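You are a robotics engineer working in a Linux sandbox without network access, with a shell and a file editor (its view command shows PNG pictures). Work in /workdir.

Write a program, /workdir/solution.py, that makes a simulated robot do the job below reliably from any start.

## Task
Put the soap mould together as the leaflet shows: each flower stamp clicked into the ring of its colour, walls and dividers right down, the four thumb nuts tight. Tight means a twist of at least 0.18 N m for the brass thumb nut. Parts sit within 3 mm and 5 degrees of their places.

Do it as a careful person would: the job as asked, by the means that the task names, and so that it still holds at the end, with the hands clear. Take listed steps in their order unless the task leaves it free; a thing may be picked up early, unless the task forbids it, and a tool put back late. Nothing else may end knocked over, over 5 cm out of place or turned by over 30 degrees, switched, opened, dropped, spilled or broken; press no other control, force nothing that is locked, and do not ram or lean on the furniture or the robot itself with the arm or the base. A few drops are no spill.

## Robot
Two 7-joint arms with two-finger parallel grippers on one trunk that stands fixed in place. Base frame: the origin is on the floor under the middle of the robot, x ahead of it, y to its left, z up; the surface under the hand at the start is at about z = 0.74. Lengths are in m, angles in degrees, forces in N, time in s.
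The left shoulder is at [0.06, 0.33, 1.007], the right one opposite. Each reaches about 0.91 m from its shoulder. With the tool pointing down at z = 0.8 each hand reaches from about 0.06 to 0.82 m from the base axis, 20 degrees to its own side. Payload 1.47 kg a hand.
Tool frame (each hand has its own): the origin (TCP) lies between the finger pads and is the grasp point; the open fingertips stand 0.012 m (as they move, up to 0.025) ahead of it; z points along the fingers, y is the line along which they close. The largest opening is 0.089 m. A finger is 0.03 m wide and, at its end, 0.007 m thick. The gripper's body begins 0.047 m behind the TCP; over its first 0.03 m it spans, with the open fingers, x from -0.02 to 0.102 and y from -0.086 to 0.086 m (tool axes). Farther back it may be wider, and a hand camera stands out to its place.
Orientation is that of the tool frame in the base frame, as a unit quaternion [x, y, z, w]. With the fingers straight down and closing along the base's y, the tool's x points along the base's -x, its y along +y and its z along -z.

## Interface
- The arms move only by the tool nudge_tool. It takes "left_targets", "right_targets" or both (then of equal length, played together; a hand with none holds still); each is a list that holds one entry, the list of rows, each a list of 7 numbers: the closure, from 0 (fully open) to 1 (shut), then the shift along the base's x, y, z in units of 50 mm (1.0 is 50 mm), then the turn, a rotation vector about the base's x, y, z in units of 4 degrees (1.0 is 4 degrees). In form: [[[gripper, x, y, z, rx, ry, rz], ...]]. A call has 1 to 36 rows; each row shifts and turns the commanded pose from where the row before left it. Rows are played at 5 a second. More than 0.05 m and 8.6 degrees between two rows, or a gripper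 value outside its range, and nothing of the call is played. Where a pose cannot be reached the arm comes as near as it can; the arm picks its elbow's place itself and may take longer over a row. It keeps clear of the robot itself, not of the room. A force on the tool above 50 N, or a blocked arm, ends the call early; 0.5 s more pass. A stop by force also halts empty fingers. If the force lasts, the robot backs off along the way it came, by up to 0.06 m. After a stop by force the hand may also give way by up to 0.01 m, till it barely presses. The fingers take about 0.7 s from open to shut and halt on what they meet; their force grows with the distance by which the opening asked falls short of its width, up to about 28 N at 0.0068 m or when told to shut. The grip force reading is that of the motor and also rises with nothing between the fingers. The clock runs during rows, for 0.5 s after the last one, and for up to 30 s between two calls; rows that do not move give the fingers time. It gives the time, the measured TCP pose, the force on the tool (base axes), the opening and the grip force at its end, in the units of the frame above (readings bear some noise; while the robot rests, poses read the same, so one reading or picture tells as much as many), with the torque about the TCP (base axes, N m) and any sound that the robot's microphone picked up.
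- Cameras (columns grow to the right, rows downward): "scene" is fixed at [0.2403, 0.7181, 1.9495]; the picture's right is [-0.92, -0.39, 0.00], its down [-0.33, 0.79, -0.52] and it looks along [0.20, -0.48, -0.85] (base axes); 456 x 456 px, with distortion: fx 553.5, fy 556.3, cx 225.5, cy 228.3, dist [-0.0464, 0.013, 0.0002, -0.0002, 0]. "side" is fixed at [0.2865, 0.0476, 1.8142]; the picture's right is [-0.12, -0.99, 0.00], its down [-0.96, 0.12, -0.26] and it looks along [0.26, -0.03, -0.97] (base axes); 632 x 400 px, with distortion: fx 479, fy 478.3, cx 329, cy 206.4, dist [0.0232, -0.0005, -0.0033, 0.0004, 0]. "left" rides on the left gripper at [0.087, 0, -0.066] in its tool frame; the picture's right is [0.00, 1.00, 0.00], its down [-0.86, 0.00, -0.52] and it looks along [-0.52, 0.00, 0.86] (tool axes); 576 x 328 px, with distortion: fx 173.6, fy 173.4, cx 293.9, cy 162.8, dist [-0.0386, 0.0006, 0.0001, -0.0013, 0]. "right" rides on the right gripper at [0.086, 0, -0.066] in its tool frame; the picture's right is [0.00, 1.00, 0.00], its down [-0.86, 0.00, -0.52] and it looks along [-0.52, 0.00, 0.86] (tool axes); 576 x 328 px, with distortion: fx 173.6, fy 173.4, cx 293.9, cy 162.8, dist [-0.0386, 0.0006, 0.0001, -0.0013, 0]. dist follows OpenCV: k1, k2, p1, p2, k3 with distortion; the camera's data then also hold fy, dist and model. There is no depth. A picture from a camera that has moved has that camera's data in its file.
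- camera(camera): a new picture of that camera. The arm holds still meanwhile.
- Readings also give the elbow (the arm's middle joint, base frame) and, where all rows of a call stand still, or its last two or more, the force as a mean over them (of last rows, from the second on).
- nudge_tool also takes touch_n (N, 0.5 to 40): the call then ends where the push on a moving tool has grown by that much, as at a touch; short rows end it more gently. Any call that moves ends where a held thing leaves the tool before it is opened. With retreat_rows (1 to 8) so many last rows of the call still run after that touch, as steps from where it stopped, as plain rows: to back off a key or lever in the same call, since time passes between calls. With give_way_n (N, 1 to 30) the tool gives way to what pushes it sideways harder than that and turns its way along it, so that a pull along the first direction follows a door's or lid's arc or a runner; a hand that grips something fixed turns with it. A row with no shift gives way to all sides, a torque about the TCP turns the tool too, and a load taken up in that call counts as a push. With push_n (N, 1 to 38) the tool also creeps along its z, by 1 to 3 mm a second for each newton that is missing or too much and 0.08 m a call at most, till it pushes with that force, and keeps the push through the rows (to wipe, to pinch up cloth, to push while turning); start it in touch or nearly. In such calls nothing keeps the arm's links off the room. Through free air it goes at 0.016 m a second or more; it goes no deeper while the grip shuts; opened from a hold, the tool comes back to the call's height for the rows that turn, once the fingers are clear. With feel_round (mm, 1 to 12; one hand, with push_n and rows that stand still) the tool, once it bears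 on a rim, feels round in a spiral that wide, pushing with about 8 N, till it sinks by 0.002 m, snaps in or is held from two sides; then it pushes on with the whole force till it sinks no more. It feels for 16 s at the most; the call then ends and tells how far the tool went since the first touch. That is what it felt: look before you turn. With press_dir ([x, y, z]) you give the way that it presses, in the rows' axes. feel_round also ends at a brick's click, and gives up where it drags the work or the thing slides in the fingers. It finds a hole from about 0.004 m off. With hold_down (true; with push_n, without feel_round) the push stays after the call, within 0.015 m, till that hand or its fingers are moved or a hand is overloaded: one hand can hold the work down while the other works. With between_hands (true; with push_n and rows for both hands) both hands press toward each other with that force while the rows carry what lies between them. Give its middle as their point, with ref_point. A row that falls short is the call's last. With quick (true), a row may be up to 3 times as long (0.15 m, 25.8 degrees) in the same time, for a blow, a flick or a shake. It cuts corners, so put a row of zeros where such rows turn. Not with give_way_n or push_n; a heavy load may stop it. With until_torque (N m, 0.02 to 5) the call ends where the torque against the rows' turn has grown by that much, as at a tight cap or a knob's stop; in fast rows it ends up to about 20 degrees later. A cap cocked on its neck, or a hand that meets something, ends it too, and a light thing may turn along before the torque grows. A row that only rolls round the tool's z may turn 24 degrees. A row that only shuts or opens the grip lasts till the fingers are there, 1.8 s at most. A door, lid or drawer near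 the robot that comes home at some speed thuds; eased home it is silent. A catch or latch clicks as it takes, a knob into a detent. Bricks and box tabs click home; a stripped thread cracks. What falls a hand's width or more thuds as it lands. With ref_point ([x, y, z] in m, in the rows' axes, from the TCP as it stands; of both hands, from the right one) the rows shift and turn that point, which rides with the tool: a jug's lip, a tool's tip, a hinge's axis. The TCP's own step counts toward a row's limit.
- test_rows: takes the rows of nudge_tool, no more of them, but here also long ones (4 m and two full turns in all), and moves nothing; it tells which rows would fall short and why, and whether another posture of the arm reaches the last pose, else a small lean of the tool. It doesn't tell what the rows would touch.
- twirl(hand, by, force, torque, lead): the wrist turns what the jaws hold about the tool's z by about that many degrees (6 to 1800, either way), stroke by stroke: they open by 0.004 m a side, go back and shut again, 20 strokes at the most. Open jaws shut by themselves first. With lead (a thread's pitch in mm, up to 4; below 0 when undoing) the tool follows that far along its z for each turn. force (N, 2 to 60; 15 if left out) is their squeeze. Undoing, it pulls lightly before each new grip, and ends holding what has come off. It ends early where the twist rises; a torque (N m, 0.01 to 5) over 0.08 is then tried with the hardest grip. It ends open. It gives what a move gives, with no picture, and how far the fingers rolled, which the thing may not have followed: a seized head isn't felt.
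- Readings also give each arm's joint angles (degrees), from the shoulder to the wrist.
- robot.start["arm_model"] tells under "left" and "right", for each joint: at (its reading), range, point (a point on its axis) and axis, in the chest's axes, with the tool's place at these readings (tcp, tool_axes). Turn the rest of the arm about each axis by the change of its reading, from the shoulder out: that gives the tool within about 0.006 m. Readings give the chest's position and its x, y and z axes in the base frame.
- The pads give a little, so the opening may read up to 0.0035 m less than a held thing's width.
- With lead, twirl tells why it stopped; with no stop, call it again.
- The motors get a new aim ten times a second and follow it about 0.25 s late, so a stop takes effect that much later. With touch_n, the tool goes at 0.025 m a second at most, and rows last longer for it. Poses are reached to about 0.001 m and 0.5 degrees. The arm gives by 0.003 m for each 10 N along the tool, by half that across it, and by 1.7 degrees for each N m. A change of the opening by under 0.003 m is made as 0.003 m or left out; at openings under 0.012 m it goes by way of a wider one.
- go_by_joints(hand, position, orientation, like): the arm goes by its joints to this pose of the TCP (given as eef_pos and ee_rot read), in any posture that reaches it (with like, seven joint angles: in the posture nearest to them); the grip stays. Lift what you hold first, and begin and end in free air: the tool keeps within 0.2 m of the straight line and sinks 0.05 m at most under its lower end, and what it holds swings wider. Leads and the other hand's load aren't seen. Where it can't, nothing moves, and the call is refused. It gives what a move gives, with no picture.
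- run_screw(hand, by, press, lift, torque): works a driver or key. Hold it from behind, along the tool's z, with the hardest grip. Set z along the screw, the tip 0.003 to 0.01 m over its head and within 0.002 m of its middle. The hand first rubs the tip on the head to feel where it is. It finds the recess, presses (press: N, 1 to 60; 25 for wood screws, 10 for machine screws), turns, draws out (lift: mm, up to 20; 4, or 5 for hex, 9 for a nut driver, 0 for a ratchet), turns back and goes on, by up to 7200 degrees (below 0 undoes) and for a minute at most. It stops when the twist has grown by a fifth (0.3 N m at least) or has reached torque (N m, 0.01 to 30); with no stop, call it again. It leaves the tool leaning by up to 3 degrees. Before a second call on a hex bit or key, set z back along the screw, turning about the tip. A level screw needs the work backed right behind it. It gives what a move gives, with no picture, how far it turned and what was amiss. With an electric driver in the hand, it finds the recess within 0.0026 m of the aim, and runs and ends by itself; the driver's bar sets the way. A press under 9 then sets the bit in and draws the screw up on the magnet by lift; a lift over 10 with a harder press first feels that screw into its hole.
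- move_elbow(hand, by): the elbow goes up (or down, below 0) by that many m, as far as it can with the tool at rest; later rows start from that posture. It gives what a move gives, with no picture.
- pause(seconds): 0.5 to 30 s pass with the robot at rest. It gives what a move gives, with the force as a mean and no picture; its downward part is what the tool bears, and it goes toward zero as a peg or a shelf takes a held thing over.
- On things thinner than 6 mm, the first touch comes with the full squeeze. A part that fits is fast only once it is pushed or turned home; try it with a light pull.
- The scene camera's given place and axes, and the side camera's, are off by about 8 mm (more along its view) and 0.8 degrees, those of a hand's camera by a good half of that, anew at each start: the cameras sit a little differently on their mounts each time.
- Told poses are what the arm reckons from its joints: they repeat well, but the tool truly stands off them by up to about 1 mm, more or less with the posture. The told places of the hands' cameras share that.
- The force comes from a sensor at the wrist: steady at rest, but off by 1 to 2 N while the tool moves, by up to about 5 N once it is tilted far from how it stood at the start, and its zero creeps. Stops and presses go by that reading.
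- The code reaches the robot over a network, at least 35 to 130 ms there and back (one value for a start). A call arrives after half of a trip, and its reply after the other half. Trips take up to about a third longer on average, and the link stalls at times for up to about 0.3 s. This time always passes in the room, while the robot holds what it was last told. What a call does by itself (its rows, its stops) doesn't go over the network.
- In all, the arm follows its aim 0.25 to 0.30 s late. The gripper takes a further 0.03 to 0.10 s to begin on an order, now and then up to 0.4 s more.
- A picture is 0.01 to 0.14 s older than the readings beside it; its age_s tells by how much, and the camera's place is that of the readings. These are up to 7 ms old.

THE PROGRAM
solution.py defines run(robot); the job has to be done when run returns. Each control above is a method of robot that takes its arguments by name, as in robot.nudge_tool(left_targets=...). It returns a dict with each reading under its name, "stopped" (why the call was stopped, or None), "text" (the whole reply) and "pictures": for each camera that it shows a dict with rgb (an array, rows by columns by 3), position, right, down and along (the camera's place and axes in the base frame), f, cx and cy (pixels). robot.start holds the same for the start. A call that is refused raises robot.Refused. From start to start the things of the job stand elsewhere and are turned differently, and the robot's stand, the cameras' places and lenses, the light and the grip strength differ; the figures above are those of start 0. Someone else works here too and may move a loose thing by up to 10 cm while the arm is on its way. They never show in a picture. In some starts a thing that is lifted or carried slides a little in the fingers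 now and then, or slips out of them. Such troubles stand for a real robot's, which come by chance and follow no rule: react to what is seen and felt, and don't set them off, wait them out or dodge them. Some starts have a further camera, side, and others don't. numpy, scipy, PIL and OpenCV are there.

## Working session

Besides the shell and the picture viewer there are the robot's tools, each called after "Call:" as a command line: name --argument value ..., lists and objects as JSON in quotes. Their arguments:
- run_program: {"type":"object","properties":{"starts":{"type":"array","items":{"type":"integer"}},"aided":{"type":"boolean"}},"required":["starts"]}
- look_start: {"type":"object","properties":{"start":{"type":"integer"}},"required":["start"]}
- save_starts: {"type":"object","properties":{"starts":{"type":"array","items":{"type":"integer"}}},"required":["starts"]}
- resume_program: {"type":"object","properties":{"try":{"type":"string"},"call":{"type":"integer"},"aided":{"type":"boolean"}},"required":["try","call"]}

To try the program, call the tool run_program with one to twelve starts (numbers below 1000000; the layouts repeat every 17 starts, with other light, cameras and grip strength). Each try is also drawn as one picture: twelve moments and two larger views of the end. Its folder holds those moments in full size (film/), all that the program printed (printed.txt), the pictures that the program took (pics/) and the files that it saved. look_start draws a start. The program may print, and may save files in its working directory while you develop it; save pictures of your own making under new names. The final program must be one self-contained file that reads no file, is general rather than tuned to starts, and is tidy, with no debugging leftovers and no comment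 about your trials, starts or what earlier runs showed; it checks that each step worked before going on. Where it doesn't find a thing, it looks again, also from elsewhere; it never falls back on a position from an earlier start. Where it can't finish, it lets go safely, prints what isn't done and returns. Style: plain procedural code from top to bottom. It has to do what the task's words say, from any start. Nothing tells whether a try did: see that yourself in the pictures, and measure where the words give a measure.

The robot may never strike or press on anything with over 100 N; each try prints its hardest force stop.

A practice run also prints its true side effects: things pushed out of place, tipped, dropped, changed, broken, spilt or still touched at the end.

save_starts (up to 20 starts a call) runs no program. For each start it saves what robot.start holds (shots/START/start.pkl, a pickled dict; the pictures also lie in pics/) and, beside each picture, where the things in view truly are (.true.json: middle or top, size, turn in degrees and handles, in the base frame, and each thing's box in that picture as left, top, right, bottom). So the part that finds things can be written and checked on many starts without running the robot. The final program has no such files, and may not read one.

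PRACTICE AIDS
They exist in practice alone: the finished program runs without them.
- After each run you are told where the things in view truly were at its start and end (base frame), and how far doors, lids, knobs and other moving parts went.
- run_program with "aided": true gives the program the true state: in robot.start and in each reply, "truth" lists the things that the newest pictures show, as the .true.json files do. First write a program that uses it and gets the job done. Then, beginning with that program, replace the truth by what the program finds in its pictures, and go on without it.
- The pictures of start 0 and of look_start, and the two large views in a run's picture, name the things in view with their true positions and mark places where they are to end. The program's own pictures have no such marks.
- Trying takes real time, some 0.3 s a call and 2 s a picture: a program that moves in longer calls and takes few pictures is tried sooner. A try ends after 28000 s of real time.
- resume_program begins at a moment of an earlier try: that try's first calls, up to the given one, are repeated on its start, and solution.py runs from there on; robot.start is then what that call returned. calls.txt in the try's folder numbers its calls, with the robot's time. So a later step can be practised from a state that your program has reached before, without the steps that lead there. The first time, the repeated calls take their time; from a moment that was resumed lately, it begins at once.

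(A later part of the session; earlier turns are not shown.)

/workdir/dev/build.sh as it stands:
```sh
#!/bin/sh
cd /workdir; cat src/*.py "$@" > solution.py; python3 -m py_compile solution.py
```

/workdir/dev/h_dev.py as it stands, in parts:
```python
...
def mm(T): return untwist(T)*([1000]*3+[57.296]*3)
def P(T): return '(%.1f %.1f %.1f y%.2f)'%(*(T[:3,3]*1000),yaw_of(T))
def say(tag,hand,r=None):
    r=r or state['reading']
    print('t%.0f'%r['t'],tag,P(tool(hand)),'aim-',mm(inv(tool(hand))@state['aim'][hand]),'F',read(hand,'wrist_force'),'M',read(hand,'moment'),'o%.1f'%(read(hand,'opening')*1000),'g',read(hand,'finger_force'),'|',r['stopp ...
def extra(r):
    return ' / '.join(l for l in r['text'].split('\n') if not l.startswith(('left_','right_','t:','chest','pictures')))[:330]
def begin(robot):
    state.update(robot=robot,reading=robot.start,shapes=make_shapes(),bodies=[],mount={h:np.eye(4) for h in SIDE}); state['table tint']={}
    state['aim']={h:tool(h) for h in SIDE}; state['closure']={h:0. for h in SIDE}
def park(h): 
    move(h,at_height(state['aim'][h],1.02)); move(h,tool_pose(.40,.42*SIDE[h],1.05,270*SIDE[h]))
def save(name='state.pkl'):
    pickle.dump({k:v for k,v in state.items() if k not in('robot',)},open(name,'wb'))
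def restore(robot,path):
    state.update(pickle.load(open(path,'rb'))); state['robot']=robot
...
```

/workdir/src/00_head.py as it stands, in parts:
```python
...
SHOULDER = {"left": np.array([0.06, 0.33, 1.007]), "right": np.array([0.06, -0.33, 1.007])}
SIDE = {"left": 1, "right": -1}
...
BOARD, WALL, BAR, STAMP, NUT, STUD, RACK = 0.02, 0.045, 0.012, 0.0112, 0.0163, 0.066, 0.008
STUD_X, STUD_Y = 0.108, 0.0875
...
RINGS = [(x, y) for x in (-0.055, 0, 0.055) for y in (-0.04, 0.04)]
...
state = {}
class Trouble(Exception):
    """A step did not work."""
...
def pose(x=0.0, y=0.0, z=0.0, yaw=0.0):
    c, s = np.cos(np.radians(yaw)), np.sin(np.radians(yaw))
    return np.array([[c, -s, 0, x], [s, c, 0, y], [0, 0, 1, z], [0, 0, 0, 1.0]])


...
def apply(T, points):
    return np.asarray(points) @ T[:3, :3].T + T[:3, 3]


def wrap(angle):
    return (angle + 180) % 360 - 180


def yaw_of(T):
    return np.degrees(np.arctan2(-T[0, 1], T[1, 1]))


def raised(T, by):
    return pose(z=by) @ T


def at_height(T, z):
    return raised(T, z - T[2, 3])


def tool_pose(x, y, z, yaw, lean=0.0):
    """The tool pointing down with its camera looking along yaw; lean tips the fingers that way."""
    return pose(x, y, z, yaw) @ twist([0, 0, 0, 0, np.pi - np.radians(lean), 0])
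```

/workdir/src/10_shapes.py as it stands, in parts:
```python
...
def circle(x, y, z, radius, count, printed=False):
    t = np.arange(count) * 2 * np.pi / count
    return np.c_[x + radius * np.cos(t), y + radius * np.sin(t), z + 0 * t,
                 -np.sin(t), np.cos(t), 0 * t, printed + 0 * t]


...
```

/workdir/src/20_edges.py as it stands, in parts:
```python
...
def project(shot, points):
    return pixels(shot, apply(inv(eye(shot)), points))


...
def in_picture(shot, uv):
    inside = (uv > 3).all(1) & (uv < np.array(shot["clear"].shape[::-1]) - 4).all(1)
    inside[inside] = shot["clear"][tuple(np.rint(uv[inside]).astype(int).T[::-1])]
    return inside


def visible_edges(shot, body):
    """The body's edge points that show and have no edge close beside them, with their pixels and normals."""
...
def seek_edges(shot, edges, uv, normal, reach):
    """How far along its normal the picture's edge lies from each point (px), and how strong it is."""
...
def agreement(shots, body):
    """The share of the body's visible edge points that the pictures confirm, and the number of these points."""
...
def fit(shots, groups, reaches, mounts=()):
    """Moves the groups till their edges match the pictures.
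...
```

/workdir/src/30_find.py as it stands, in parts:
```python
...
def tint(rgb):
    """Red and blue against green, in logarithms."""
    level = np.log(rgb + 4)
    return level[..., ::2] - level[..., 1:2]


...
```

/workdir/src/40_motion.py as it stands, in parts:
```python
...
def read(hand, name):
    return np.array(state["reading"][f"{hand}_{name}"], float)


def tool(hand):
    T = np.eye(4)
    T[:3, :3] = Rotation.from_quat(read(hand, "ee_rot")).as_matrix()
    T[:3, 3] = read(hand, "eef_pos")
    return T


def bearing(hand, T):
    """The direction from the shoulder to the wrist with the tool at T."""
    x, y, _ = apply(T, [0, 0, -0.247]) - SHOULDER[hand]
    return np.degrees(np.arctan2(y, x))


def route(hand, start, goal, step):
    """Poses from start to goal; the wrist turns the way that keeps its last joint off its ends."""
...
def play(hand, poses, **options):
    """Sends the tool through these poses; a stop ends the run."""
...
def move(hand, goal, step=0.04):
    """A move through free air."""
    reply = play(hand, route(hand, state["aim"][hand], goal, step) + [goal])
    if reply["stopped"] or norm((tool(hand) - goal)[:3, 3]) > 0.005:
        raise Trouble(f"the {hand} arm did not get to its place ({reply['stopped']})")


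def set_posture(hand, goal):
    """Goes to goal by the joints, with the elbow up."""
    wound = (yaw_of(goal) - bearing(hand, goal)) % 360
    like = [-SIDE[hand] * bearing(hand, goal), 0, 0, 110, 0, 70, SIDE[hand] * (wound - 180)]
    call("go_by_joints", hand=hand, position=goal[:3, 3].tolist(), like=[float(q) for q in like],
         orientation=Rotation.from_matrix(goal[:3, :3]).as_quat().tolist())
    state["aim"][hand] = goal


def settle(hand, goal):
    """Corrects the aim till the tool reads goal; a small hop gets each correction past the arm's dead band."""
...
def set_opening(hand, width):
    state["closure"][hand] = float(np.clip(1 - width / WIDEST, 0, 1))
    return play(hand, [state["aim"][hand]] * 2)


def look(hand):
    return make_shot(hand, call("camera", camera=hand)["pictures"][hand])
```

Call:
resume_program --try "010_start11" --call 44

```text
start 11: the program ran to its end; ended at 162 s after 49 calls; force stops 0; side effects: none; picture: runs/011_start11/film.png
truly, at the start (base frame, m): soap mould board middle [0.555, -0.018, 0.783], turned 90.0 degrees; long side wall middle [0.398, 0.283, 0.762], turned -78.0 degrees; blue end wall middle [0.58, -0.202, 0.762], turned -175.0 degrees; wooden clamp bar middle [0.746, -0.373, 0.746], turned 99.0 degrees; long side wall middle [0.514, 0.288, 0.762], turned -100.0 degrees; blue end wall middle [0.666, -0.279, 0.762], turned 0.0 degrees; wooden clamp bar middle [0.6, -0.519, 0.746], turned -116.0 degrees; long divider with two notches middle [0.604, 0.238, 0.77], turned -78.0 degrees; cross divider with one notch middle [0.66, 0.25, 0.77], turned -78.0 degrees; cross divider with one notch middle [0.717, 0.262, 0.77], turned -78.0 degrees; orange flower stamp middle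 [0.325, -0.237, 0.747], turned 71.0 degrees; orange flower stamp middle [0.38, -0.39, 0.747], turned -98.0 degrees; purple flower stamp middle [0.367, -0.332, 0.747], turned -82.0 degrees; purple flower stamp middle [0.414, -0.208, 0.747], turned 163.0 degrees; green flower stamp middle [0.32, -0.393, 0.747], turned 120.0 degrees; green flower stamp middle [0.472, -0.278, 0.747], turned -105.0 degrees
truly, at the end (base frame, m): soap mould board middle [0.555, -0.018, 0.783], turned 90.0 degrees; long side wall middle [0.398, 0.283, 0.762], turned -78.0 degrees; blue end wall middle [0.58, -0.202, 0.762], turned -175.0 degrees; wooden clamp bar middle [0.746, -0.373, 0.746], turned 99.0 degrees; long side wall middle [0.514, 0.288, 0.762], turned -100.0 degrees; blue end wall middle [0.666, -0.279, 0.762], turned 0.0 degrees; wooden clamp bar middle [0.6, -0.519, 0.746], turned -116.0 degrees; long divider with two notches middle [0.604, 0.238, 0.77], turned -78.0 degrees; cross divider with one notch middle [0.66, 0.25, 0.77], turned -78.0 degrees; cross divider with one notch middle [0.717, 0.262, 0.77], turned -78.0 degrees; orange flower stamp middle [0.325, -0.237, 0.747], turned 71.0 degrees; orange flower stamp middle [0.38, -0.39, 0.747], turned -98.0 degrees; purple flower stamp middle [0.367, -0.332, 0.747], turned -82.0 degrees; purple flower stamp middle [0.414, -0.208, 0.747], turned 163.0 degrees; green flower stamp middle [0.32, -0.393, 0.747], turned 120.0 degrees; green flower stamp middle [0.472, -0.278, 0.747], turned -105.0 degrees
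2 -0.5 -0.1] M [0.07 0.04 0.  ] o12.0 g 0.1 | stopped in row 11 (left hand): the force on the tool changed by as much as was asked; the commanded pose now lies on the row's line, as far along as the tool got | left joints allow a turn about the tool's z of: [350.0, -30.0] / stopped in row 11 (left hand): the force on the tool changed by as much as was asked; the commanded pose now lies on the row's line, as far along as the tool got
t138    +2mm (375.1 80.1 765.4 y-89.84) aim- [-0.1 -0.2  1.9  0.   0.   0. ] F [-1.8  1.3  6.3] M [ 0.09  0.07 -0.01] o12.0 g 0.0 | None | left joints allow a turn about the tool's z of: [350.0, -30.0]
t139    up (375.3 79.9 784.8 y-90.32) aim- [ 0.1  -0.3  -0.2  -0.   -0.   -0.32] F [ 0.3 -0.3  0. ] M [ 0.05  0.04 -0.01] o12.0 g 0.0 | None | left joints allow a turn about the tool's z of: [350.0, -40.0]
zero [ 0.2 -0.4  0. ]
t144 touch 0.003 (375.0 79.7 765.0 y-90.32) aim- [ 0. -0.  0.  0.  0. -0.] F [ 0.3 -0.4  0.1] M [0.07 0.05 0.  ] o4.1 g 0.0 | stopped in row 12 (left hand): the force on the tool changed by as much as was asked; the commanded pose now lies on the row's line, as far along as the tool got | left joints allow a turn about the tool's z of: [350.0, -40.0] / stopped in row 12 (left hand): the force on the tool changed by as much as was asked; the commanded pose now lies on the row's line, as far along as the tool got
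t146    +2mm (375.0 79.7 765.0 y-90.32) aim- [ 0. -0.  2.  0.  0. -0.] F [-1.7  1.2  6.2] M [0.09 0.08 0.02] o4.1 g 0.1 | None | left joints allow a turn about the tool's z of: [350.0, -30.0]
t147    up (375.5 80.5 785.3 y-89.84) aim- [-0.5  -0.5   0.3   0.16 -0.    0.16] F [ 0.3 -0.4 -0.2] M [0.06 0.05 0.01] o4.1 g 0.0 | None | left joints allow a turn about the tool's z of: [350.0, -40.0]
t156 board (555.2 10.4 785.1 y-179.77) aim- [-0.  0. -0. -0.  0.  0.] F [-0.1 -0.5  0.2] M [0.07 0.02 0.01] o4.1 g 0.0 | stopped in row 13 (left hand): the force on the tool changed by as much as was asked; the commanded pose now lies on the row's line, as far along as the tool got | left joints allow a turn about the tool's z of: [240.0, -170.0] / stopped in row 13 (left hand): the force on the tool changed by as much as was asked; the commanded pose now lies on the row's line, as far along as the tool got
t157    +2mm (555.2 10.4 785.1 y-179.77) aim- [ 0.   -0.    2.    0.11 -0.11 -0.  ] F [-0.5 -0.6  3.1] M [ 0.08 -0.01  0.  ] o4.1 g 0.1 | None | left joints allow a turn about the tool's z of: [240.0, -170.0]
```

```bash
cd /workdir; cut -d'|' -f1 runs/011_start11/printed.txt
```

```text
zero [ 0.3 -0.4  0.2]
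t90 touch 0.089 (375.0 80.1 752.7 y-90.16) aim- [-0.  0.  0.  0.  0. -0.] F [0.4 0.  0.1] M [0.   0.05 0.01] o88.8 g 0.0 
t92    +2mm (375.0 80.1 752.5 y-90.16) aim- [-0.  -0.   1.8  0.   0.  -0. ] F [-1.4  1.7  6.2] M [-0.05  0.13 -0.02] o89.2 g 0.3 
t93    up (374.3 79.6 784.8 y-90.16) aim- [ 0.4   0.7  -0.2  -0.08  0.08 -0.16] F [ 0.4 -0.3  0. ] M [0.06 0.06 0.01] o88.8 g 0.0 
zero [ 0.3 -0.5  0.1]
t99 touch 0.060 (374.8 80.2 761.4 y-90.16) aim- [-0. -0.  0. -0. -0. -0.] F [ 0.2 -0.2  0.6] M [ 0.04  0.05 -0.01] o60.1 g 0.1 
t100    +2mm (375.1 80.1 761.1 y-90.16) aim- [ 0.1  -0.3   1.7  -0.08 -0.08  0.  ] F [-0.7  1.2  5.6] M [0.1  0.08 0.01] o60.3 g 0.8 
t101    up (374.7 80.0 784.7 y-89.68) aim- [-0.    0.3  -0.3  -0.16 -0.    0.32] F [ 0.2 -0.1 -0.2] M [0.03 0.04 0.  ] o60.1 g 0.1 
zero [ 0.1 -0.4  0.2]
t107 touch 0.045 (374.4 79.8 763.8 y-89.68) aim- [ 0.  0.  0.  0. -0. -0.] F [ 0.3 -0.2  0.2] M [0.05 0.05 0.  ] o44.8 g 0.0 
t108    +2mm (374.8 79.7 763.7 y-89.68) aim- [ 0.1  -0.4   1.9   0.08  0.08  0.  ] F [-1.1  1.6  6.2] M [ 0.07  0.09 -0.01] o45.2 g 0.7 
t109    up (375.2 79.8 785.5 y-90.16) aim- [ 0.2  -0.2   0.5  -0.   -0.   -0.16] F [ 0.2 -0.4  0.1] M [0.06 0.05 0.  ] o44.8 g 0.1 
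zero [0.3 0.  0. ]
t114 touch 0.034 (375.1 79.8 765.0 y-90.16) aim- [ 0.  0.  0.  0.  0. -0.] F [ 0.1 -0.2  0.4] M [0.02 0.03 0.01] o34.0 g 0.0 
t116    +2mm (375.3 79.8 764.9 y-90.16) aim- [-0.  -0.2  1.9  0.   0.  -0. ] F [-1.5  1.7  6.5] M [ 0.02  0.07 -0.02] o34.0 g 0.4 
t117    up (375.3 80.3 784.9 y-90.08) aim- [-0.3  -0.3  -0.1  -0.   -0.   -0.08] F [ 0.5 -0.4 -0.4] M [0.06 0.07 0.  ] o34.0 g 0.0 
zero [ 0.6 -0.4  0.2]
t122 touch 0.025 (375.2 80.1 765.3 y-90.08) aim- [0. 0. 0. 0. 0. 0.] F [ 0.5 -0.3  0.3] M [0.06 0.08 0.01] o24.8 g 0.0 
t123    +2mm (375.3 80.1 765.2 y-90.16) aim- [-0.   -0.1   1.9   0.    0.   -0.08] F [-1.3  1.6  6.4] M [ 0.04  0.12 -0.01] o25.2 g 0.4 
t124    up (375.1 80.0 785.0 y-90.16) aim- [-0.   -0.1   0.   -0.   -0.   -0.16] F [ 0.1 -0.6 -0.5] M [0.09 0.01 0.  ] o24.8 g 0.1 
zero [ 0.2 -0.3  0.2]
t129 touch 0.018 (375.0 80.0 765.6 y-89.84) aim- [0. 0. 0. 0. 0. 0.] F [ 0.5 -0.3  0.6] M [0.06 0.04 0.  ] o18.1 g 0.2 
t131    +2mm (375.1 80.0 765.6 y-89.84) aim- [ 0.  -0.1  2.   0.   0.   0. ] F [-1.3  1.4  6.7] M [ 0.08  0.1  -0.01] o18.1 g 0.1 
t132    up (375.3 80.0 784.4 y-89.84) aim- [ 0.   -0.3  -0.6   0.   -0.    0.16] F [ 0.4 -0.3  0. ] M [ 0.05  0.06 -0.01] o18.1 g 0.0 
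zero [ 0.3 -0.1  0.1]
t137 touch 0.012 (374.9 80.0 765.5 y-89.84) aim- [0. 0. 0. 0. 0. 0.] F [ 0.2 -0.5 -0.1] M [0.07 0.04 0.  ] o12.0 g 0.1 
t138    +2mm (375.1 80.1 765.4 y-89.84) aim- [-0.1 -0.2  1.9  0.   0.   0. ] F [-1.8  1.3  6.3] M [ 0.09  0.07 -0.01] o12.0 g 0.0 
t139    up (375.3 79.9 784.8 y-90.32) aim- [ 0.1  -0.3  -0.2  -0.   -0.   -0.32] F [ 0.3 -0.3  0. ] M [ 0.05  0.04 -0.01] o12.0 g 0.0 
zero [ 0.2 -0.4  0. ]
t144 touch 0.003 (375.0 79.7 765.0 y-90.32) aim- [ 0. -0.  0.  0.  0. -0.] F [ 0.3 -0.4  0.1] M [0.07 0.05 0.  ] o4.1 g 0.0 
t146    +2mm (375.0 79.7 765.0 y-90.32) aim- [ 0. -0.  2.  0.  0. -0.] F [-1.7  1.2  6.2] M [0.09 0.08 0.02] o4.1 g 0.1 
t147    up (375.5 80.5 785.3 y-89.84) aim- [-0.5  -0.5   0.3   0.16 -0.    0.16] F [ 0.3 -0.4 -0.2] M [0.06 0.05 0.01] o4.1 g 0.0 
t156 board (555.2 10.4 785.1 y-179.77) aim- [-0.  0. -0. -0.  0.  0.] F [-0.1 -0.5  0.2] M [0.07 0.02 0.01] o4.1 g 0.0 
t157    +2mm (555.2 10.4 785.1 y-179.77) aim- [ 0.   -0.    2.    0.11 -0.11 -0.  ] F [-0.5 -0.6  3.1] M [ 0.08 -0.01  0.  ] o4.1 g 0.1 
```

```bash
cd /workdir && cat > dev/h2.py <<'E'
def travel(hand,goal,z=.93):
    a=state['aim'][hand]; z=max(z,0)
    pts=[]
    if a[2,3]<z-.001: pts+=route(hand,a,at_height(a,z),.03); a=pts[-1]
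    g=at_height(goal,max(z,goal[2,3])); pts+=route(hand,a,g,.04)
    if g[2,3]>goal[2,3]+.001: pts+=[at_height(goal,q) for q in np.linspace(g[2,3],goal[2,3],int((g[2,3]-goal[2,3])/.03)+2)[1:]]
    r=play(hand,pts+[goal])
    if r['stopped'] or norm((tool(hand)-goal)[:3,3])>.005: say('TRAVEL FAIL',hand); raise Trouble('travel')
def seen_tool(shot):
    h=shot['hand']; return shot['told']@inv(state['camera'][h])
def learn_camera(robot):
    state['camera']={}
    for h in SIDE:
        Ts=[]
        s=look(h); state['camera'][h]=inv(tool(h))@s['told']
def pick(hand,body,grip,width,flat=(3,3,.5,.01,.01,2)):
    set_opening(hand,min(width+.024,.089))
    travel(hand,raised(body['pose']@grip,.07))
    s=look(hand); old=body['pose']; fit([s],[([body],flat)],(6,3,2,2)); print('  pick fit',mm(inv(old)@body['pose']),np.array(agreement([s],body)))
    goal=body['pose']@grip
    move(hand,goal,.015); say('  at grip',hand)
    set_opening(hand,0); say('  shut',hand)
    body['held']=inv(tool(hand))@body['pose']
    move(hand,raised(state['aim'][hand],.07),.015)
    body['pose']=tool(hand)@body['held']; say('  lifted',hand)
def inhand(hand,body,spread=(1,1,1,.5,.5,.5),others=()):
    s=look(hand); body['pose']=tool(hand)@body['held']; old=body['pose']; olds=[g[0][0]['pose'] for g in others]
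    fit([s],[([body],spread)]+list(others),(6,3,2,2)); body['held']=inv(tool(hand))@body['pose']
    print('  in hand',mm(inv(old)@body['pose']),np.array(agreement([s],body)),'others',*[str(mm(inv(o)@g[0][0]['pose']))+str(np.array(agreement([s],g[0][0]))) for o,g in zip(olds,others)])
    return s
def down(hand,by,step=.001,**o):
    a=state['aim'][hand]; n=max(1,int(round(abs(by)/step))); return play(hand,[raised(a,-by*k/n) for k in range(1,n+1)]+[raised(a,-by)]*(0 if o else 2),**o)
def dump(name,s,bodies):
    im=cv2.resize(s['image'][:,:,::-1].clip(0,255).astype(np.uint8),None,fx=3,fy=3,interpolation=cv2.INTER_CUBIC)
    for b in bodies:
        E,uv,n=visible_edges(s,b)
        if not len(uv): continue
        off,g=seek_edges(s,E,uv,n,2)
        for p,o,gg in zip(uv,off,g):
            cv2.circle(im,tuple(np.rint(((p+.5)*3-.5)*16).astype(int)),14,(255,0,0) if gg<=5 else (0,255,0) if abs(o)<.8 else (0,0,255),-1,cv2.LINE_AA,4)
    cv2.imwrite(name+'.png',im[::-1,::-1])
def ring_colours(shots,board):
    v=[]
    for x in(-.055,0,.055):
        q=[]
        for s in shots:
            for y in(-.04,.04):
                uv=project(s,apply(board['pose'],circle(x,y,0,.0189,32)[:,:3])); uv=np.rint(uv[in_picture(s,uv)]).astype(int)
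                q+=list(tint(s['image'][uv[:,1],uv[:,0]])-state['table tint'][s['hand']])
        v.append(np.mean(q,0))
    return np.array(v)
E
cat > dev/t2.py <<'E'
def run(robot):
    restore(robot,'/workdir/runs/010_start11/state.pkl')
    h='right'; board=state['board']; v=ring_colours(state['cal'],board); print(v)
    if v[0,0]<v[2,0]: board['pose']=board['pose']@pose(yaw=180)
    stamps=[b for b in state['bodies'] if b['kind']=='stamp']
    for i,(b,(x,y)) in enumerate(zip(stamps,RINGS)):
        pick(h,b,tool_pose(0,0,.0269,90),.034,(3,3,.5,.01,.01,.01))
        off=[(0,0),(.001,0),(0,.002),(.003,0),(0,0),(.002,.002)][i]
        yaw=90 if abs(wrap(yaw_of(board['pose'])-90))<90 else 270
        tgt=lambda: board['pose']@pose(x+off[0],y+off[1],0,wrap(90-yaw_of(board['pose']))//180*0+(0 if yaw==90 else 180))
        goal=tgt()@tool_pose(0,0,.0269,0)
        travel(h,raised(goal,.02))
        s=inhand(h,b,(1,1,1,.5,.5,.01),[([board],(2,2,.5,.1,.1,.5))])
        if i in(0,3): dump('stamp%d'%i,s,[b,board])
        goal=pose(*(tgt()-b['pose'])[:3,3])@tool(h)
        move(h,raised(goal,.008),.01); settle(h,raised(goal,.008)); print('goal',P(goal))
        down(h,.012,touch_n=3); say('touch',h)
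        if i<4:
            for k in range(4):
                down(h,.003); say(' +3',h)
                if read(h,'wrist_force')[2]>30: break
        else:
            play(h,[state['aim'][h]]*10,push_n=38,feel_round=4); say(' feel',h)
        state['aim'][h]=tool(h); set_opening(h,.046); b['pose']=tgt(); move(h,raised(state['aim'][h],.04),.01)
        s=look(h); old=board['pose']@pose(x,y); b['pose']=old; fit([s],[([b],(2,2,2,1,1,.01)),([board],(2,2,.5,.1,.1,.5))],(6,3,2,2)); print('placed',mm(inv(board['pose']@pose(x,y))@b['pose']),np.array(agreement([s],b)))
    park(h); state.pop('cal'); state.pop('shots'); save()
E
dev/build.sh dev/h_dev.py dev/h2.py dev/t2.py; sed -i "s/'|',r\['stopped'\],'|',extra(r))/'|',extra(r))/; s/'t:','chest','pictures')/'t:','chest','pictures','left joints','right joints')/; s/\[:330\]/.replace('; the commanded pose now lies on the row\\\\'s line, as far along as the tool got','').replace('the force on the tool changed by as much as was asked','TOUCH')[:400]/" dev/h_dev.py; dev/build.sh dev/h_dev.py dev/h2.py dev/t2.py
```

```text
(no output)
```

Call:
resume_program --try "010_start11" --call 44

```text
start 11: the program crashed; ended at 108 s after 17 calls; force stops 0; side effects: none; picture: runs/012_start11/film.png
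truly, at the start (base frame, m): soap mould board middle [0.555, -0.018, 0.783], turned 90.0 degrees; long side wall middle [0.398, 0.283, 0.762], turned -78.0 degrees; blue end wall middle [0.58, -0.202, 0.762], turned -175.0 degrees; wooden clamp bar middle [0.746, -0.373, 0.746], turned 99.0 degrees; long side wall middle [0.514, 0.288, 0.762], turned -100.0 degrees; blue end wall middle [0.666, -0.279, 0.762], turned 0.0 degrees; wooden clamp bar middle [0.6, -0.519, 0.746], turned -116.0 degrees; long divider with two notches middle [0.604, 0.238, 0.77], turned -78.0 degrees; cross divider with one notch middle [0.66, 0.25, 0.77], turned -78.0 degrees; cross divider with one notch middle [0.717, 0.262, 0.77], turned -78.0 degrees; orange flower stamp middle [0.325, -0.237, 0.747], turned 71.0 degrees; orange flower stamp middle [0.38, -0.39, 0.747], turned -98.0 degrees; purple flower stamp middle [0.367, -0.332, 0.747], turned -82.0 degrees; purple flower stamp middle [0.414, -0.208, 0.747], turned 163.0 degrees; green flower stamp middle [0.32, -0.393, 0.747], turned 120.0 degrees; green flower stamp middle [0.472, -0.278, 0.747], turned -105.0 degrees
truly, at the end (base frame, m): soap mould board middle [0.556, -0.018, 0.783], turned 90.0 degrees; long side wall middle [0.398, 0.283, 0.762], turned -78.0 degrees; blue end wall middle [0.58, -0.202, 0.762], turned -175.0 degrees; wooden clamp bar middle [0.746, -0.373, 0.746], turned 99.0 degrees; long side wall middle [0.514, 0.288, 0.762], turned -100.0 degrees; blue end wall middle [0.666, -0.279, 0.762], turned 0.0 degrees; wooden clamp bar middle [0.6, -0.519, 0.746], turned -116.0 degrees; long divider with two notches middle [0.604, 0.238, 0.77], turned -78.0 degrees; cross divider with one notch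 middle [0.66, 0.25, 0.77], turned -78.0 degrees; cross divider with one notch middle [0.717, 0.262, 0.77], turned -78.0 degrees; orange flower stamp middle [0.596, -0.073, 0.767], turned 72.0 degrees; orange flower stamp middle [0.38, -0.39, 0.747], turned -98.0 degrees; purple flower stamp middle [0.367, -0.332, 0.747], turned -82.0 degrees; purple flower stamp middle [0.414, -0.208, 0.747], turned 163.0 degrees; green flower stamp middle [0.32, -0.393, 0.747], turned 120.0 degrees; green flower stamp middle [0.472, -0.278, 0.747], turned -105.0 degrees
[[ 0.27 -0.04]
 [ 0.24  0.08]
 [ 0.14 -0.08]]
  pick fit [ 0.17  0.25 -0.33 -0.    0.   -0.  ] [ 0.97 37.  ]
t85   at grip (323.3 -237.9 765.3 y90.08) aim- [-1.34 -1.85 -1.27 -0.08  0.08  0.08] F [0.  0.  0.3] M [-0.02 -0.01  0.  ] o58.0 g 0.0 | 
t87   shut (323.2 -237.9 765.4 y90.08) aim- [-1.34 -1.95 -1.17 -0.08  0.08  0.08] F [ 0.  -0.1 -0.1] M [0.02 0.01 0.  ] o33.6 g 28.1 | 
t88   lifted (323.2 -237.7 835.4 y90.08) aim- [-1.14 -1.95 -1.17 -0.08  0.08  0.08] F [ 0.2  0.2 -0.2] M [-0.04  0.03  0.  ] o33.6 g 28.0 | 
  in hand [-1.74 -0.11  0.96  0.26  0.    0.  ] [ 0.9 21. ] others [-0.37 -0.31  0.72  0.1  -0.16 -0.02][  0.97 426.  ]
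goal (595.9 -74.0 785.3 y90.08)
t98 touch (596.2 -74.0 786.8 y90.08) aim- [ 0.  0.  0. -0. -0. -0.] F [0.1 0.  0.1] M [-0.01  0.02  0.  ] o33.6 g 28.1 | stopped in row 8 (right hand): TOUCH
t99  +3 (596.4 -73.8 786.7 y90.08) aim- [ 0.2   0.21  2.9  -0.16 -0.    0.  ] F [-0.2 -0.5  4.9] M [-0.05  0.07  0.01] o33.6 g 28.4 | 
t101  +3 (596.5 -73.7 786.6 y90.08) aim- [ 0.31  0.33  5.8  -0.16 -0.    0.  ] F [-2.9 -2.2 10.1] M [-0.08  0.09  0.01] o33.6 g 27.8 | 
t103  +3 (596.5 -73.6 786.5 y90.08) aim- [ 0.41  0.34  8.7  -0.16 -0.    0.  ] F [-5.8 -4.  15.5] M [-0.08  0.15  0.01] o33.6 g 27.6 | 
t104  +3 (596.1 -73.9 785.2 y90.00) aim- [ 0.11 -0.06 10.4  -0.16 -0.   -0.08] F [-8.4 -5.4 19. ] M [-0.13  0.19 -0.03] o33.6 g 27.6 | heard: snap
Traceback (most recent call last):
  File "solution.py", line 623, in run
    state['aim'][h]=tool(h); set_opening(h,.046); b['pose']=tgt(); move(h,raised(state['aim'][h],.04),.01)
                                                                   ~~~~^^^^^^^^^^^^^^^^^^^^^^^^^^^^^^^^^^^
  File "solution.py", line 474, in move
    raise Trouble(f"the {hand} arm did not get to its place ({reply['stopped']})")
<run_path>.Trouble: the right arm did not get to its place (None)
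```

```bash
cd /workdir; cat runs/012_start11/printed.txt | grep -v "at grip\|lifted" | cut -c1-420
```

```text
[[ 0.27 -0.04]
 [ 0.24  0.08]
 [ 0.14 -0.08]]
  pick fit [ 0.17  0.25 -0.33 -0.    0.   -0.  ] [ 0.97 37.  ]
t87   shut (323.2 -237.9 765.4 y90.08) aim- [-1.34 -1.95 -1.17 -0.08  0.08  0.08] F [ 0.  -0.1 -0.1] M [0.02 0.01 0.  ] o33.6 g 28.1 | 
  in hand [-1.74 -0.11  0.96  0.26  0.    0.  ] [ 0.9 21. ] others [-0.37 -0.31  0.72  0.1  -0.16 -0.02][  0.97 426.  ]
goal (595.9 -74.0 785.3 y90.08)
t98 touch (596.2 -74.0 786.8 y90.08) aim- [ 0.  0.  0. -0. -0. -0.] F [0.1 0.  0.1] M [-0.01  0.02  0.  ] o33.6 g 28.1 | stopped in row 8 (right hand): TOUCH
t99  +3 (596.4 -73.8 786.7 y90.08) aim- [ 0.2   0.21  2.9  -0.16 -0.    0.  ] F [-0.2 -0.5  4.9] M [-0.05  0.07  0.01] o33.6 g 28.4 | 
t101  +3 (596.5 -73.7 786.6 y90.08) aim- [ 0.31  0.33  5.8  -0.16 -0.    0.  ] F [-2.9 -2.2 10.1] M [-0.08  0.09  0.01] o33.6 g 27.8 | 
t103  +3 (596.5 -73.6 786.5 y90.08) aim- [ 0.41  0.34  8.7  -0.16 -0.    0.  ] F [-5.8 -4.  15.5] M [-0.08  0.15  0.01] o33.6 g 27.6 | 
t104  +3 (596.1 -73.9 785.2 y90.00) aim- [ 0.11 -0.06 10.4  -0.16 -0.   -0.08] F [-8.4 -5.4 19. ] M [-0.13  0.19 -0.03] o33.6 g 27.6 | heard: snap
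Traceback (most recent call last):
  File "solution.py", line 623, in run
    state['aim'][h]=tool(h); set_opening(h,.046); b['pose']=tgt(); move(h,raised(state['aim'][h],.04),.01)
                                                                   ~~~~^^^^^^^^^^^^^^^^^^^^^^^^^^^^^^^^^^^
  File "solution.py", line 474, in move
    raise Trouble(f"the {hand} arm did not get to its place ({reply['stopped']})")
<run_path>.Trouble: the right arm did not get to its place (None)
```

```bash
cd /workdir && python3 - <<'E'
s=open('src/40_motion.py').read()
s=s.replace('''tolist())
    state["aim"][hand] = goal''','''tolist())
    state["aim"][hand] = tool(hand)''')
open('src/40_motion.py','w').write(s)
s=open('dev/t2.py').read()
s=s.replace("    h='right';","    state['aim']={h:tool(h) for h in SIDE}\n    h='right';")
s=s.replace('''            for k in range(4):
                down(h,.003); say(' +3',h)
                if read(h,'wrist_force')[2]>30: break
''','''            for f in (6,12,18,24,30,35,38):
                F=read(h,'wrist_force'); a=pose(*((F-(0,0,f))*(.00015,.00015,.0004)))@state['aim'][h]
                r=play(h,[a,a]); say(' press %d'%f,h)
                if 'snap' in r['text']: break
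            play(h,[tool(h)]*2); say(' relax',h)
''').replace("say(' feel',h)","say(' feel',h); print([k for k in state['reading'] if not k.startswith(('left','right'))]); down(h,-.001); say(' after',h)").replace("state['aim'][h]=tool(h); set_opening(h,.046); b['pose']=tgt(); move(h,raised(state['aim'][h],.04),.01)","set_opening(h,.046); b['pose']=tgt(); down(h,-.04,.01); say('up',h); state['aim'][h]=tool(h)")
open('dev/t2.py','w').write(s)
E
dev/build.sh dev/h_dev.py dev/h2.py dev/t2.py
```

```text
(no output)
```

Call:
resume_program --try "010_start11" --call 44

```text
start 11: the program ran to its end; ended at 289 s after 130 calls; force stops 0; side effects: none; picture: runs/013_start11/film.png
truly, at the start (base frame, m): soap mould board middle [0.555, -0.018, 0.783], turned 90.0 degrees; long side wall middle [0.398, 0.283, 0.762], turned -78.0 degrees; blue end wall middle [0.58, -0.202, 0.762], turned -175.0 degrees; wooden clamp bar middle [0.746, -0.373, 0.746], turned 99.0 degrees; long side wall middle [0.514, 0.288, 0.762], turned -100.0 degrees; blue end wall middle [0.666, -0.279, 0.762], turned 0.0 degrees; wooden clamp bar middle [0.6, -0.519, 0.746], turned -116.0 degrees; long divider with two notches middle [0.604, 0.238, 0.77], turned -78.0 degrees; cross divider with one notch middle [0.66, 0.25, 0.77], turned -78.0 degrees; cross divider with one notch middle [0.717, 0.262, 0.77], turned -78.0 degrees; orange flower stamp middle [0.325, -0.237, 0.747], turned 71.0 degrees; orange flower stamp middle [0.38, -0.39, 0.747], turned -98.0 degrees; purple flower stamp middle [0.367, -0.332, 0.747], turned -82.0 degrees; purple flower stamp middle [0.414, -0.208, 0.747], turned 163.0 degrees; green flower stamp middle [0.32, -0.393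, 0.747], turned 120.0 degrees; green flower stamp middle [0.472, -0.278, 0.747], turned -105.0 degrees
truly, at the end (base frame, m): soap mould board middle [0.552, -0.02, 0.783], turned 91.0 degrees; long side wall middle [0.398, 0.283, 0.762], turned -78.0 degrees; blue end wall middle [0.58, -0.202, 0.762], turned -175.0 degrees; wooden clamp bar middle [0.746, -0.373, 0.746], turned 99.0 degrees; long side wall middle [0.514, 0.288, 0.762], turned -100.0 degrees; blue end wall middle [0.666, -0.279, 0.762], turned 0.0 degrees; wooden clamp bar middle [0.6, -0.519, 0.746], turned -116.0 degrees; long divider with two notches middle [0.604, 0.238, 0.77], turned -78.0 degrees; cross divider with one notch middle [0.66, 0.25, 0.77], turned -78.0 degrees; cross divider with one notch middle [0.717, 0.262, 0.77], turned -78.0 degrees; orange flower stamp middle [0.592, -0.074, 0.767], turned 74.0 degrees; orange flower stamp middle [0.513, -0.076, 0.767], turned -98.0 degrees; purple flower stamp middle [0.512, -0.02, 0.768], turned -77.0 degrees; purple flower stamp middle [0.591, -0.019, 0.768], turned 166.0 degrees; green flower stamp middle [0.511, 0.034, 0.767], turned 120.0 degrees; green flower stamp middle [0.591, 0.036, 0.768], turned -104.0 degrees
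 [-0.2  0.5  0.3] M [-0.08 -0.02  0.01] o33.6 g 27.8 | stopped in row 11 (right hand): TOUCH
t243  feel (593.3 37.6 785.8 y90.32) aim- [-0.  0.  0. -0. -0. -0.] F [-1.2  0.8  1. ] M [-0.02 -0.05  0.01] o33.6 g 28.0 | the right tool went since the first touch: [-0.0025, -0.0015, -0.0025] / stopped in row 10 (right hand): it sank and bears again, or is held from two sides; the commanded pose is now the measured one
['stopped', 'text', 't', 'the right tool went since the first touch', 'chest position', 'chest axes', 'stopped in row 10 (right hand)', 'pictures']
t244  after (593.2 37.7 787.0 y90.32) aim- [ 0.1 -0.1  0.2 -0.  -0.  -0. ] F [-1.1  0.2  1.5] M [-0.03 -0.02  0.01] o33.6 g 27.7 | 
t247 up (593.4 37.6 826.9 y90.32) aim- [-0.    0.1   0.1  -0.08  0.08  0.  ] F [0.1 0.3 0. ] M [-0.06  0.01  0.01] o46.3 g 0.1 | 
placed [ 0.2  -0.55  0.77  0.06 -0.47 -0.3 ] [ 0.95 41.  ]
  pick fit [ 0.56 -0.02  0.02  0.   -0.    0.  ] [ 0.94 35.  ]
t255   at grip (321.1 -392.3 766.9 y90.32) aim- [ 0.66  0.5  -0.02  0.16  0.    0.32] F [-0.5  0.4  0. ] M [-0.07 -0.09  0.  ] o58.4 g 0.0 | 
t257   shut (321.1 -392.3 767.0 y90.32) aim- [0.66 0.5  0.08 0.16 0.   0.32] F [-0.2  0.4 -0.1] M [-0.07 -0.05  0.  ] o34.0 g 27.7 | 
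t258   lifted (320.4 -392.8 836.7 y90.32) aim- [ 0.16 -0.21 -0.22  0.16  0.    0.32] F [-0.3  0.2 -0.2] M [-0.04 -0.06  0.  ] o34.0 g 28.0 | 
  in hand [ 0.42  0.11  0.02  0.01  0.02 -0.  ] [ 1. 11.] others [ 0.3  -0.14 -0.38  0.04  0.03 -0.13][  0.9 342. ]
goal (510.7 39.1 787.9 y90.65)
t271 touch (510.8 39.1 793.4 y90.65) aim- [ 0. -0.  0.  0. -0. -0.] F [ 0.2 -0.3 -0.1] M [-0.05 -0.04  0.01] o34.0 g 28.4 | stopped in row 4 (right hand): TOUCH
t279  feel (510.6 36.6 785.7 y90.65) aim- [ 0.  0.  0.  0. -0. -0.] F [-0.9 -0.4  0.8] M [-0.1   0.03  0.  ] o34.0 g 28.0 | the right tool went since the first touch: [-0.0019, -0.0014, -0.0032] / heard: snap / stopped in row 10 (right hand): it sank and bears again, or is held from two sides; the commanded pose is now the measured one
['stopped', 'text', 't', 'the right tool went since the first touch', 'chest position', 'chest axes', 'heard', 'stopped in row 10 (right hand)', 'pictures']
t280  after (510.6 36.6 785.7 y90.65) aim- [-0.   -0.   -1.    0.08 -0.08 -0.  ] F [-2.4 -1.1 -1.8] M [-0.04  0.07 -0.01] o34.0 g 28.4 | 
t283 up (511.0 36.3 826.6 y90.65) aim- [-0.3   0.4  -0.1  -0.41  0.08  0.  ] F [ 0.1  0.4 -0.1] M [-0.06  0.    0.  ] o46.1 g 0.1 | 
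placed [-0.1   0.01 -0.16 -0.14  0.45 -0.49] [ 0.98 42.  ]
```

```bash
cd /workdir; cat runs/013_start11/printed.txt | grep -v "at grip\|lifted\|shut\|pick fit" | sed 's/ M \[[^]]*\]//; s/aim- \[\([^ ]* *[^ ]* *[^ ]* *[^ ]*\)[^]]*\]/aim-[\1]/' | cut -c1-420 | head -44
```

```text
[[ 0.27 -0.04]
 [ 0.24  0.08]
 [ 0.14 -0.08]]
  in hand [-0.43 -0.18  0.52  0.25  0.03 -0.  ] [ 0.91 22.  ] others [-0.38  0.01  0.42  0.09 -0.12 -0.02][  0.97 430.  ]
goal (596.0 -72.6 786.7 y90.08)
t101 touch (595.9 -73.1 787.9 y90.00) aim-[ 0.  0.  0.] F [0.3 0.2 0.5] o33.6 g 27.9 | stopped in row 8 (right hand): TOUCH
t102  press 6 (596.3 -72.8 787.8 y90.00) aim-[ 0.27  0.35  2.1] F [-0.5 -0.3  3.3] o33.6 g 27.7 | 
t103  press 12 (596.5 -72.4 787.7 y90.00) aim-[ 0.72  0.61  5.48] F [-2.8 -2.5  9.9] o33.6 g 28.1 | 
t104  press 18 (596.5 -72.3 787.6 y90.00) aim-[ 1.2   1.04  8.62] F [-5.5 -4.1 15.3] o33.6 g 27.8 | 
t105  press 24 (596.5 -72.4 787.4 y90.00) aim-[ 1.74  1.88 11.9] F [-6.1 -3.7 19.4] o33.6 g 27.8 | 
t106  press 30 (596.0 -72.4 785.0 y89.84) aim-[ 2.32  2.3  13.73] F [-6.7 -4.1 21.5] o33.6 g 27.2 | heard: snap
t107  relax (596.0 -72.4 785.0 y89.84) aim-[ 0.    0.    0.] F [-0.1  0.   0.2] o33.6 g 27.2 | 
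t110 up (595.7 -71.7 825.0 y89.84) aim-[ 0.7 -0.3 -0.] F [ 0.   0.1 -0.3] o46.3 g 0.2 | 
placed [ 0.63 -0.09 -0.82  0.09 -0.52  0.05] [ 0.93 41.  ]
  in hand [ 0.31 -0.96  0.29  0.36 -0.06  0.  ] [ 1. 25.] others [ 0.25  0.24 -0.88  0.06 -0.06  0.13][  0.96 446.  ]
goal (516.3 -71.1 786.2 y90.32)
t135 touch (516.2 -71.9 788.7 y90.32) aim-[-0.  0.  0.  0.] F [ 0.1 -1.2 -0.3] o33.6 g 27.7 | stopped in row 7 (right hand): TOUCH
t136  press 6 (516.2 -71.8 787.4 y90.16) aim-[ 0.28 -0.02  1.22] F [-0.3 -2.8  1.8] o33.6 g 28.3 | 
t137  press 12 (516.4 -71.8 787.3 y90.32) aim-[ 0.71  0.23  5.2] F [-3.1 -3.7  8.2] o33.6 g 27.9 | 
t138  press 18 (516.5 -71.8 787.1 y90.32) aim-[ 1.28  0.8   8.92] F [-4.9 -5.8 15.9] o33.6 g 27.9 | 
t139  press 24 (516.2 -72.1 785.6 y90.40) aim-[ 1.85  1.24 10.65] F [-5.4 -5.7 19.4] o33.6 g 27.1 | heard: snap
t140  relax (516.2 -72.1 785.6 y90.41) aim-[ 0.    0.    0.] F [ 1.  -2.  -1.8] o33.6 g 27.7 | 
t143 up (515.8 -70.6 826.1 y90.32) aim-[ 1.5  -0.39  0.5] F [-0.3  0.2 -0.2] o45.6 g 0.0 | 
placed [ 0.13  0.14 -0.3   0.   -0.33  0.06] [ 0.98 41.  ]
  in hand [-0.44 -0.08 -0.12  0.02 -0.02  0.  ] [ 0.91 11.  ] others [-0.15  0.27  0.17 -0.01  0.08 -0.01][  0.97 425.  ]
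goal (593.7 -17.9 787.6 y90.40)
t162 touch (594.7 -18.0 790.6 y90.40) aim-[ 0.  0.  0.] F [1.3 0.8 0.5] o33.6 g 28.1 | stopped in row 9 (right hand): TOUCH
t163  press 6 (595.4 -18.0 788.5 y90.40) aim-[-0.12  0.5   0.1  -0.08] F [2.5 1.5 0.3] o33.6 g 27.4 | 
t164  press 12 (595.5 -17.6 788.3 y90.32) aim-[ 0.09  0.25  4.58] F [-0.4 -0.9  7.9] o33.6 g 27.5 | 
t165  press 18 (595.9 -17.2 788.0 y90.32) aim-[ 0.64  0.73  8.31] F [-2.2 -2.9 12.8] o33.6 g 27.8 | 
t166  press 24 (596.0 -17.2 787.9 y90.32) aim-[ 1.11  1.25 12.68] F [-4.9 -5.8 20.7] o33.6 g 27.1 | 
t167  press 30 (596.0 -17.1 786.8 y90.48) aim-[ 2.13  2.02 15.28] F [-4.  -4.4 22.7] o33.6 g 27.6 | 
t168  press 35 (596.0 -16.9 785.5 y90.32) aim-[ 3.05  2.74 18.87] F [-5.1 -4.6 27.8] o33.6 g 27.4 | 
t169  press 38 (596.0 -16.9 785.2 y90.32) aim-[ 3.78  3.56 22.63] F [-5.6 -4.7 33.6] o33.6 g 27.4 | 
t170  relax (595.2 -17.1 785.6 y90.32) aim-[-0.19 -0.8   0.41  0.] F [ 0.3 -0.4  2.5] o33.6 g 27.8 | 
t173 up (594.9 -17.1 824.7 y90.32) aim-[-0.2  -1.11 -0.48  0.] F [-0.1  0.3 -0.5] o46.3 g 0.0 | 
placed [ 0.18  0.33  1.12  0.05 -0.07  0.04] [ 0.98 44.  ]
  in hand [-0.16 -0.37 -0.16 -0.02 -0.01 -0.  ] [ 0.92 12.  ] others [ 0.07 -0.37 -0.11 -0.01 -0.03 -0.01][  0.95 426.  ]
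goal (515.9 -15.3 788.1 y90.32)
t194 touch (516.3 -15.9 792.5 y90.32) aim-[ 0.  0.  0.] F [-0.3  0.1  0.1] o33.6 g 27.8 | stopped in row 6 (right hand): TOUCH
t196  press 6 (516.5 -15.9 792.4 y90.16) aim-[ 0.    0.24  2.26] F [-1.5 -2.5  4.2] o33.6 g 28.0 | 
t196  press 12 (516.1 -17.1 788.8 y90.16) aim-[-0.82  0.07  1.79 -0.08] F [-2.  -3.9  4.9] o33.6 g 27.8 | 
t198  press 18 (516.3 -17.0 788.1 y90.16) aim-[-0.09  0.58  6.32 -0.24] F [-4.  -5.8 12.5] o33.6 g 28.4 | 
t198  press 24 (516.3 -16.9 787.8 y90.16) aim-[ 0.9   1.2  10.61] F [-7.  -7.2 20.3] o33.6 g 27.8 | 
```

```bash
cd /workdir && cat >> dev/h2.py <<'E'
def handed(shots,b):
    sc=[]
    for k in range(2):
        b['pose']=b['pose']@pose(yaw=180); a,n=agreement(shots,b); sc.append(a)
    if sc[0]>sc[1]: b['pose']=b['pose']@pose(yaw=180)
    print('handed',b['kind'],np.array(sc))
def press(hand,force,rows=10,**o):
    r=(tool(hand)[:3,3]-SHOULDER[hand]); rr=norm(r[:2]); d=np.r_[r[:2]/rr*r[2],-rr]; d/=norm(d)
    return play(hand,[state['aim'][hand]]*rows,push_n=force,press_dir=d.tolist(),**o)
def brief(tag,hand):
    r=state['reading']; print('t%.0f'%r['t'],tag,P(tool(hand)),'F',read(hand,'wrist_force'),'M',read(hand,'moment'),'o%.1f'%(read(hand,'opening')*1000),extra(r))
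def align(h,b,target,above,others,n=2,name=None):
    for k in range(n):
        s=inhand(h,b,(2,.5,2,.5,1.5,.5),others)
        goal=raised(target(),above)@inv(b['held']); err=mm(inv(raised(target(),above))@b['pose']); print('  err',err)
        if k==0 and name: dump(name,s,[b]+[x for g in others for x in g[0]])
        settle(h,goal)
    return goal
def fitted(h,bodies,name=None):
    s=look(h); B=state['board']; fit([s],[([B]+bodies,(3,3,.5,.1,.1,1))],(6,3,2)); fit([s],[([B],(1,1,.5,.1,.1,.3))]+[([b],(1,1,2,.5,1,.5)) for b in bodies],(3,2,2))
    print('board',P(B['pose']),np.array(agreement([s],B)))
    for b in bodies: print('  on board',b['kind'],mm(inv(b['place'])@inv(B['pose'])@b['pose']),np.array(agreement([s],b)))
    if name: dump(name,s,[B]+bodies)
def best_grip(h,b,place,z,x=0):
    # grips (yaw 0/180 in the body's frame) with the wrist farthest from its ends
    def spare(T): return abs(wrap(yaw_of(T)-bearing(h,T)))
    G=[tool_pose(0,0,z,a)@pose(x) for a in(0,180)]
    return max(G,key=lambda g:min(spare(b['pose']@g),spare(place@g)))
E
cat > dev/t3.py <<'E'
def run(robot):
    restore(robot,'/workdir/runs/010_start11/state.pkl'); state['aim']={h:tool(h) for h in SIDE}
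    h='left'; board=state['board']; W=[b for b in state['bodies'] if b['kind']=='side wall']; placed=[]
    for i,b in enumerate(W):
        handed(state['shots'],b); b['place']=pose(yaw=180*i)@pose(0,-STUD_Y)
        g=best_grip(h,b,board['pose']@b['place'],WALL+.002)
        pick(h,b,g,.018)
        tgt=lambda: board['pose']@b['place']
        travel(h,raised(tgt(),STUD+.006)@inv(b['held']),.96)
        offs=[(0,0,0),(0,1,0),(0,2,0),(2,0,0),(0,0,1),(0,3,0),(0,0,0)] if i==0 else [(0,0,0)]
        for j,(dx,dy,da) in enumerate(offs):
            goal=align(h,b,lambda: tgt()@pose(dx/1000,dy/1000,0,da),STUD+.004,[([board]+placed,(2,2,.5,.1,.1,.7))],2 if j==0 else 1,'wall%d'%i if j==0 else None)
            print('OFFSET',dx,dy,da,'goal',P(goal)); a0=state['aim'][h]
            r=down(h,.014,touch_n=4); brief('down',h)
            if r['stopped']:
                down(h,.004); brief(' +4',h); down(h,.004); brief(' +8',h)
            if j<len(offs)-1:
                down(h,state['aim'][h][2,3]-a0[2,3],.003); brief('up',h)
        r=down(h,tool(h)[2,3]-(goal[2,3]-STUD-.004)+.004,.003,touch_n=8); brief('home',h)
        press(h,15); brief('press',h)
        set_opening(h,.034); down(h,-.06,.015); state['aim'][h]=tool(h); b['pose']=tgt(); placed.append(b); fitted(h,placed,'placed%d'%i)
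    park(h); save()
E
dev/build.sh dev/h_dev.py dev/h2.py dev/t3.py
```

```text
(no output)
```

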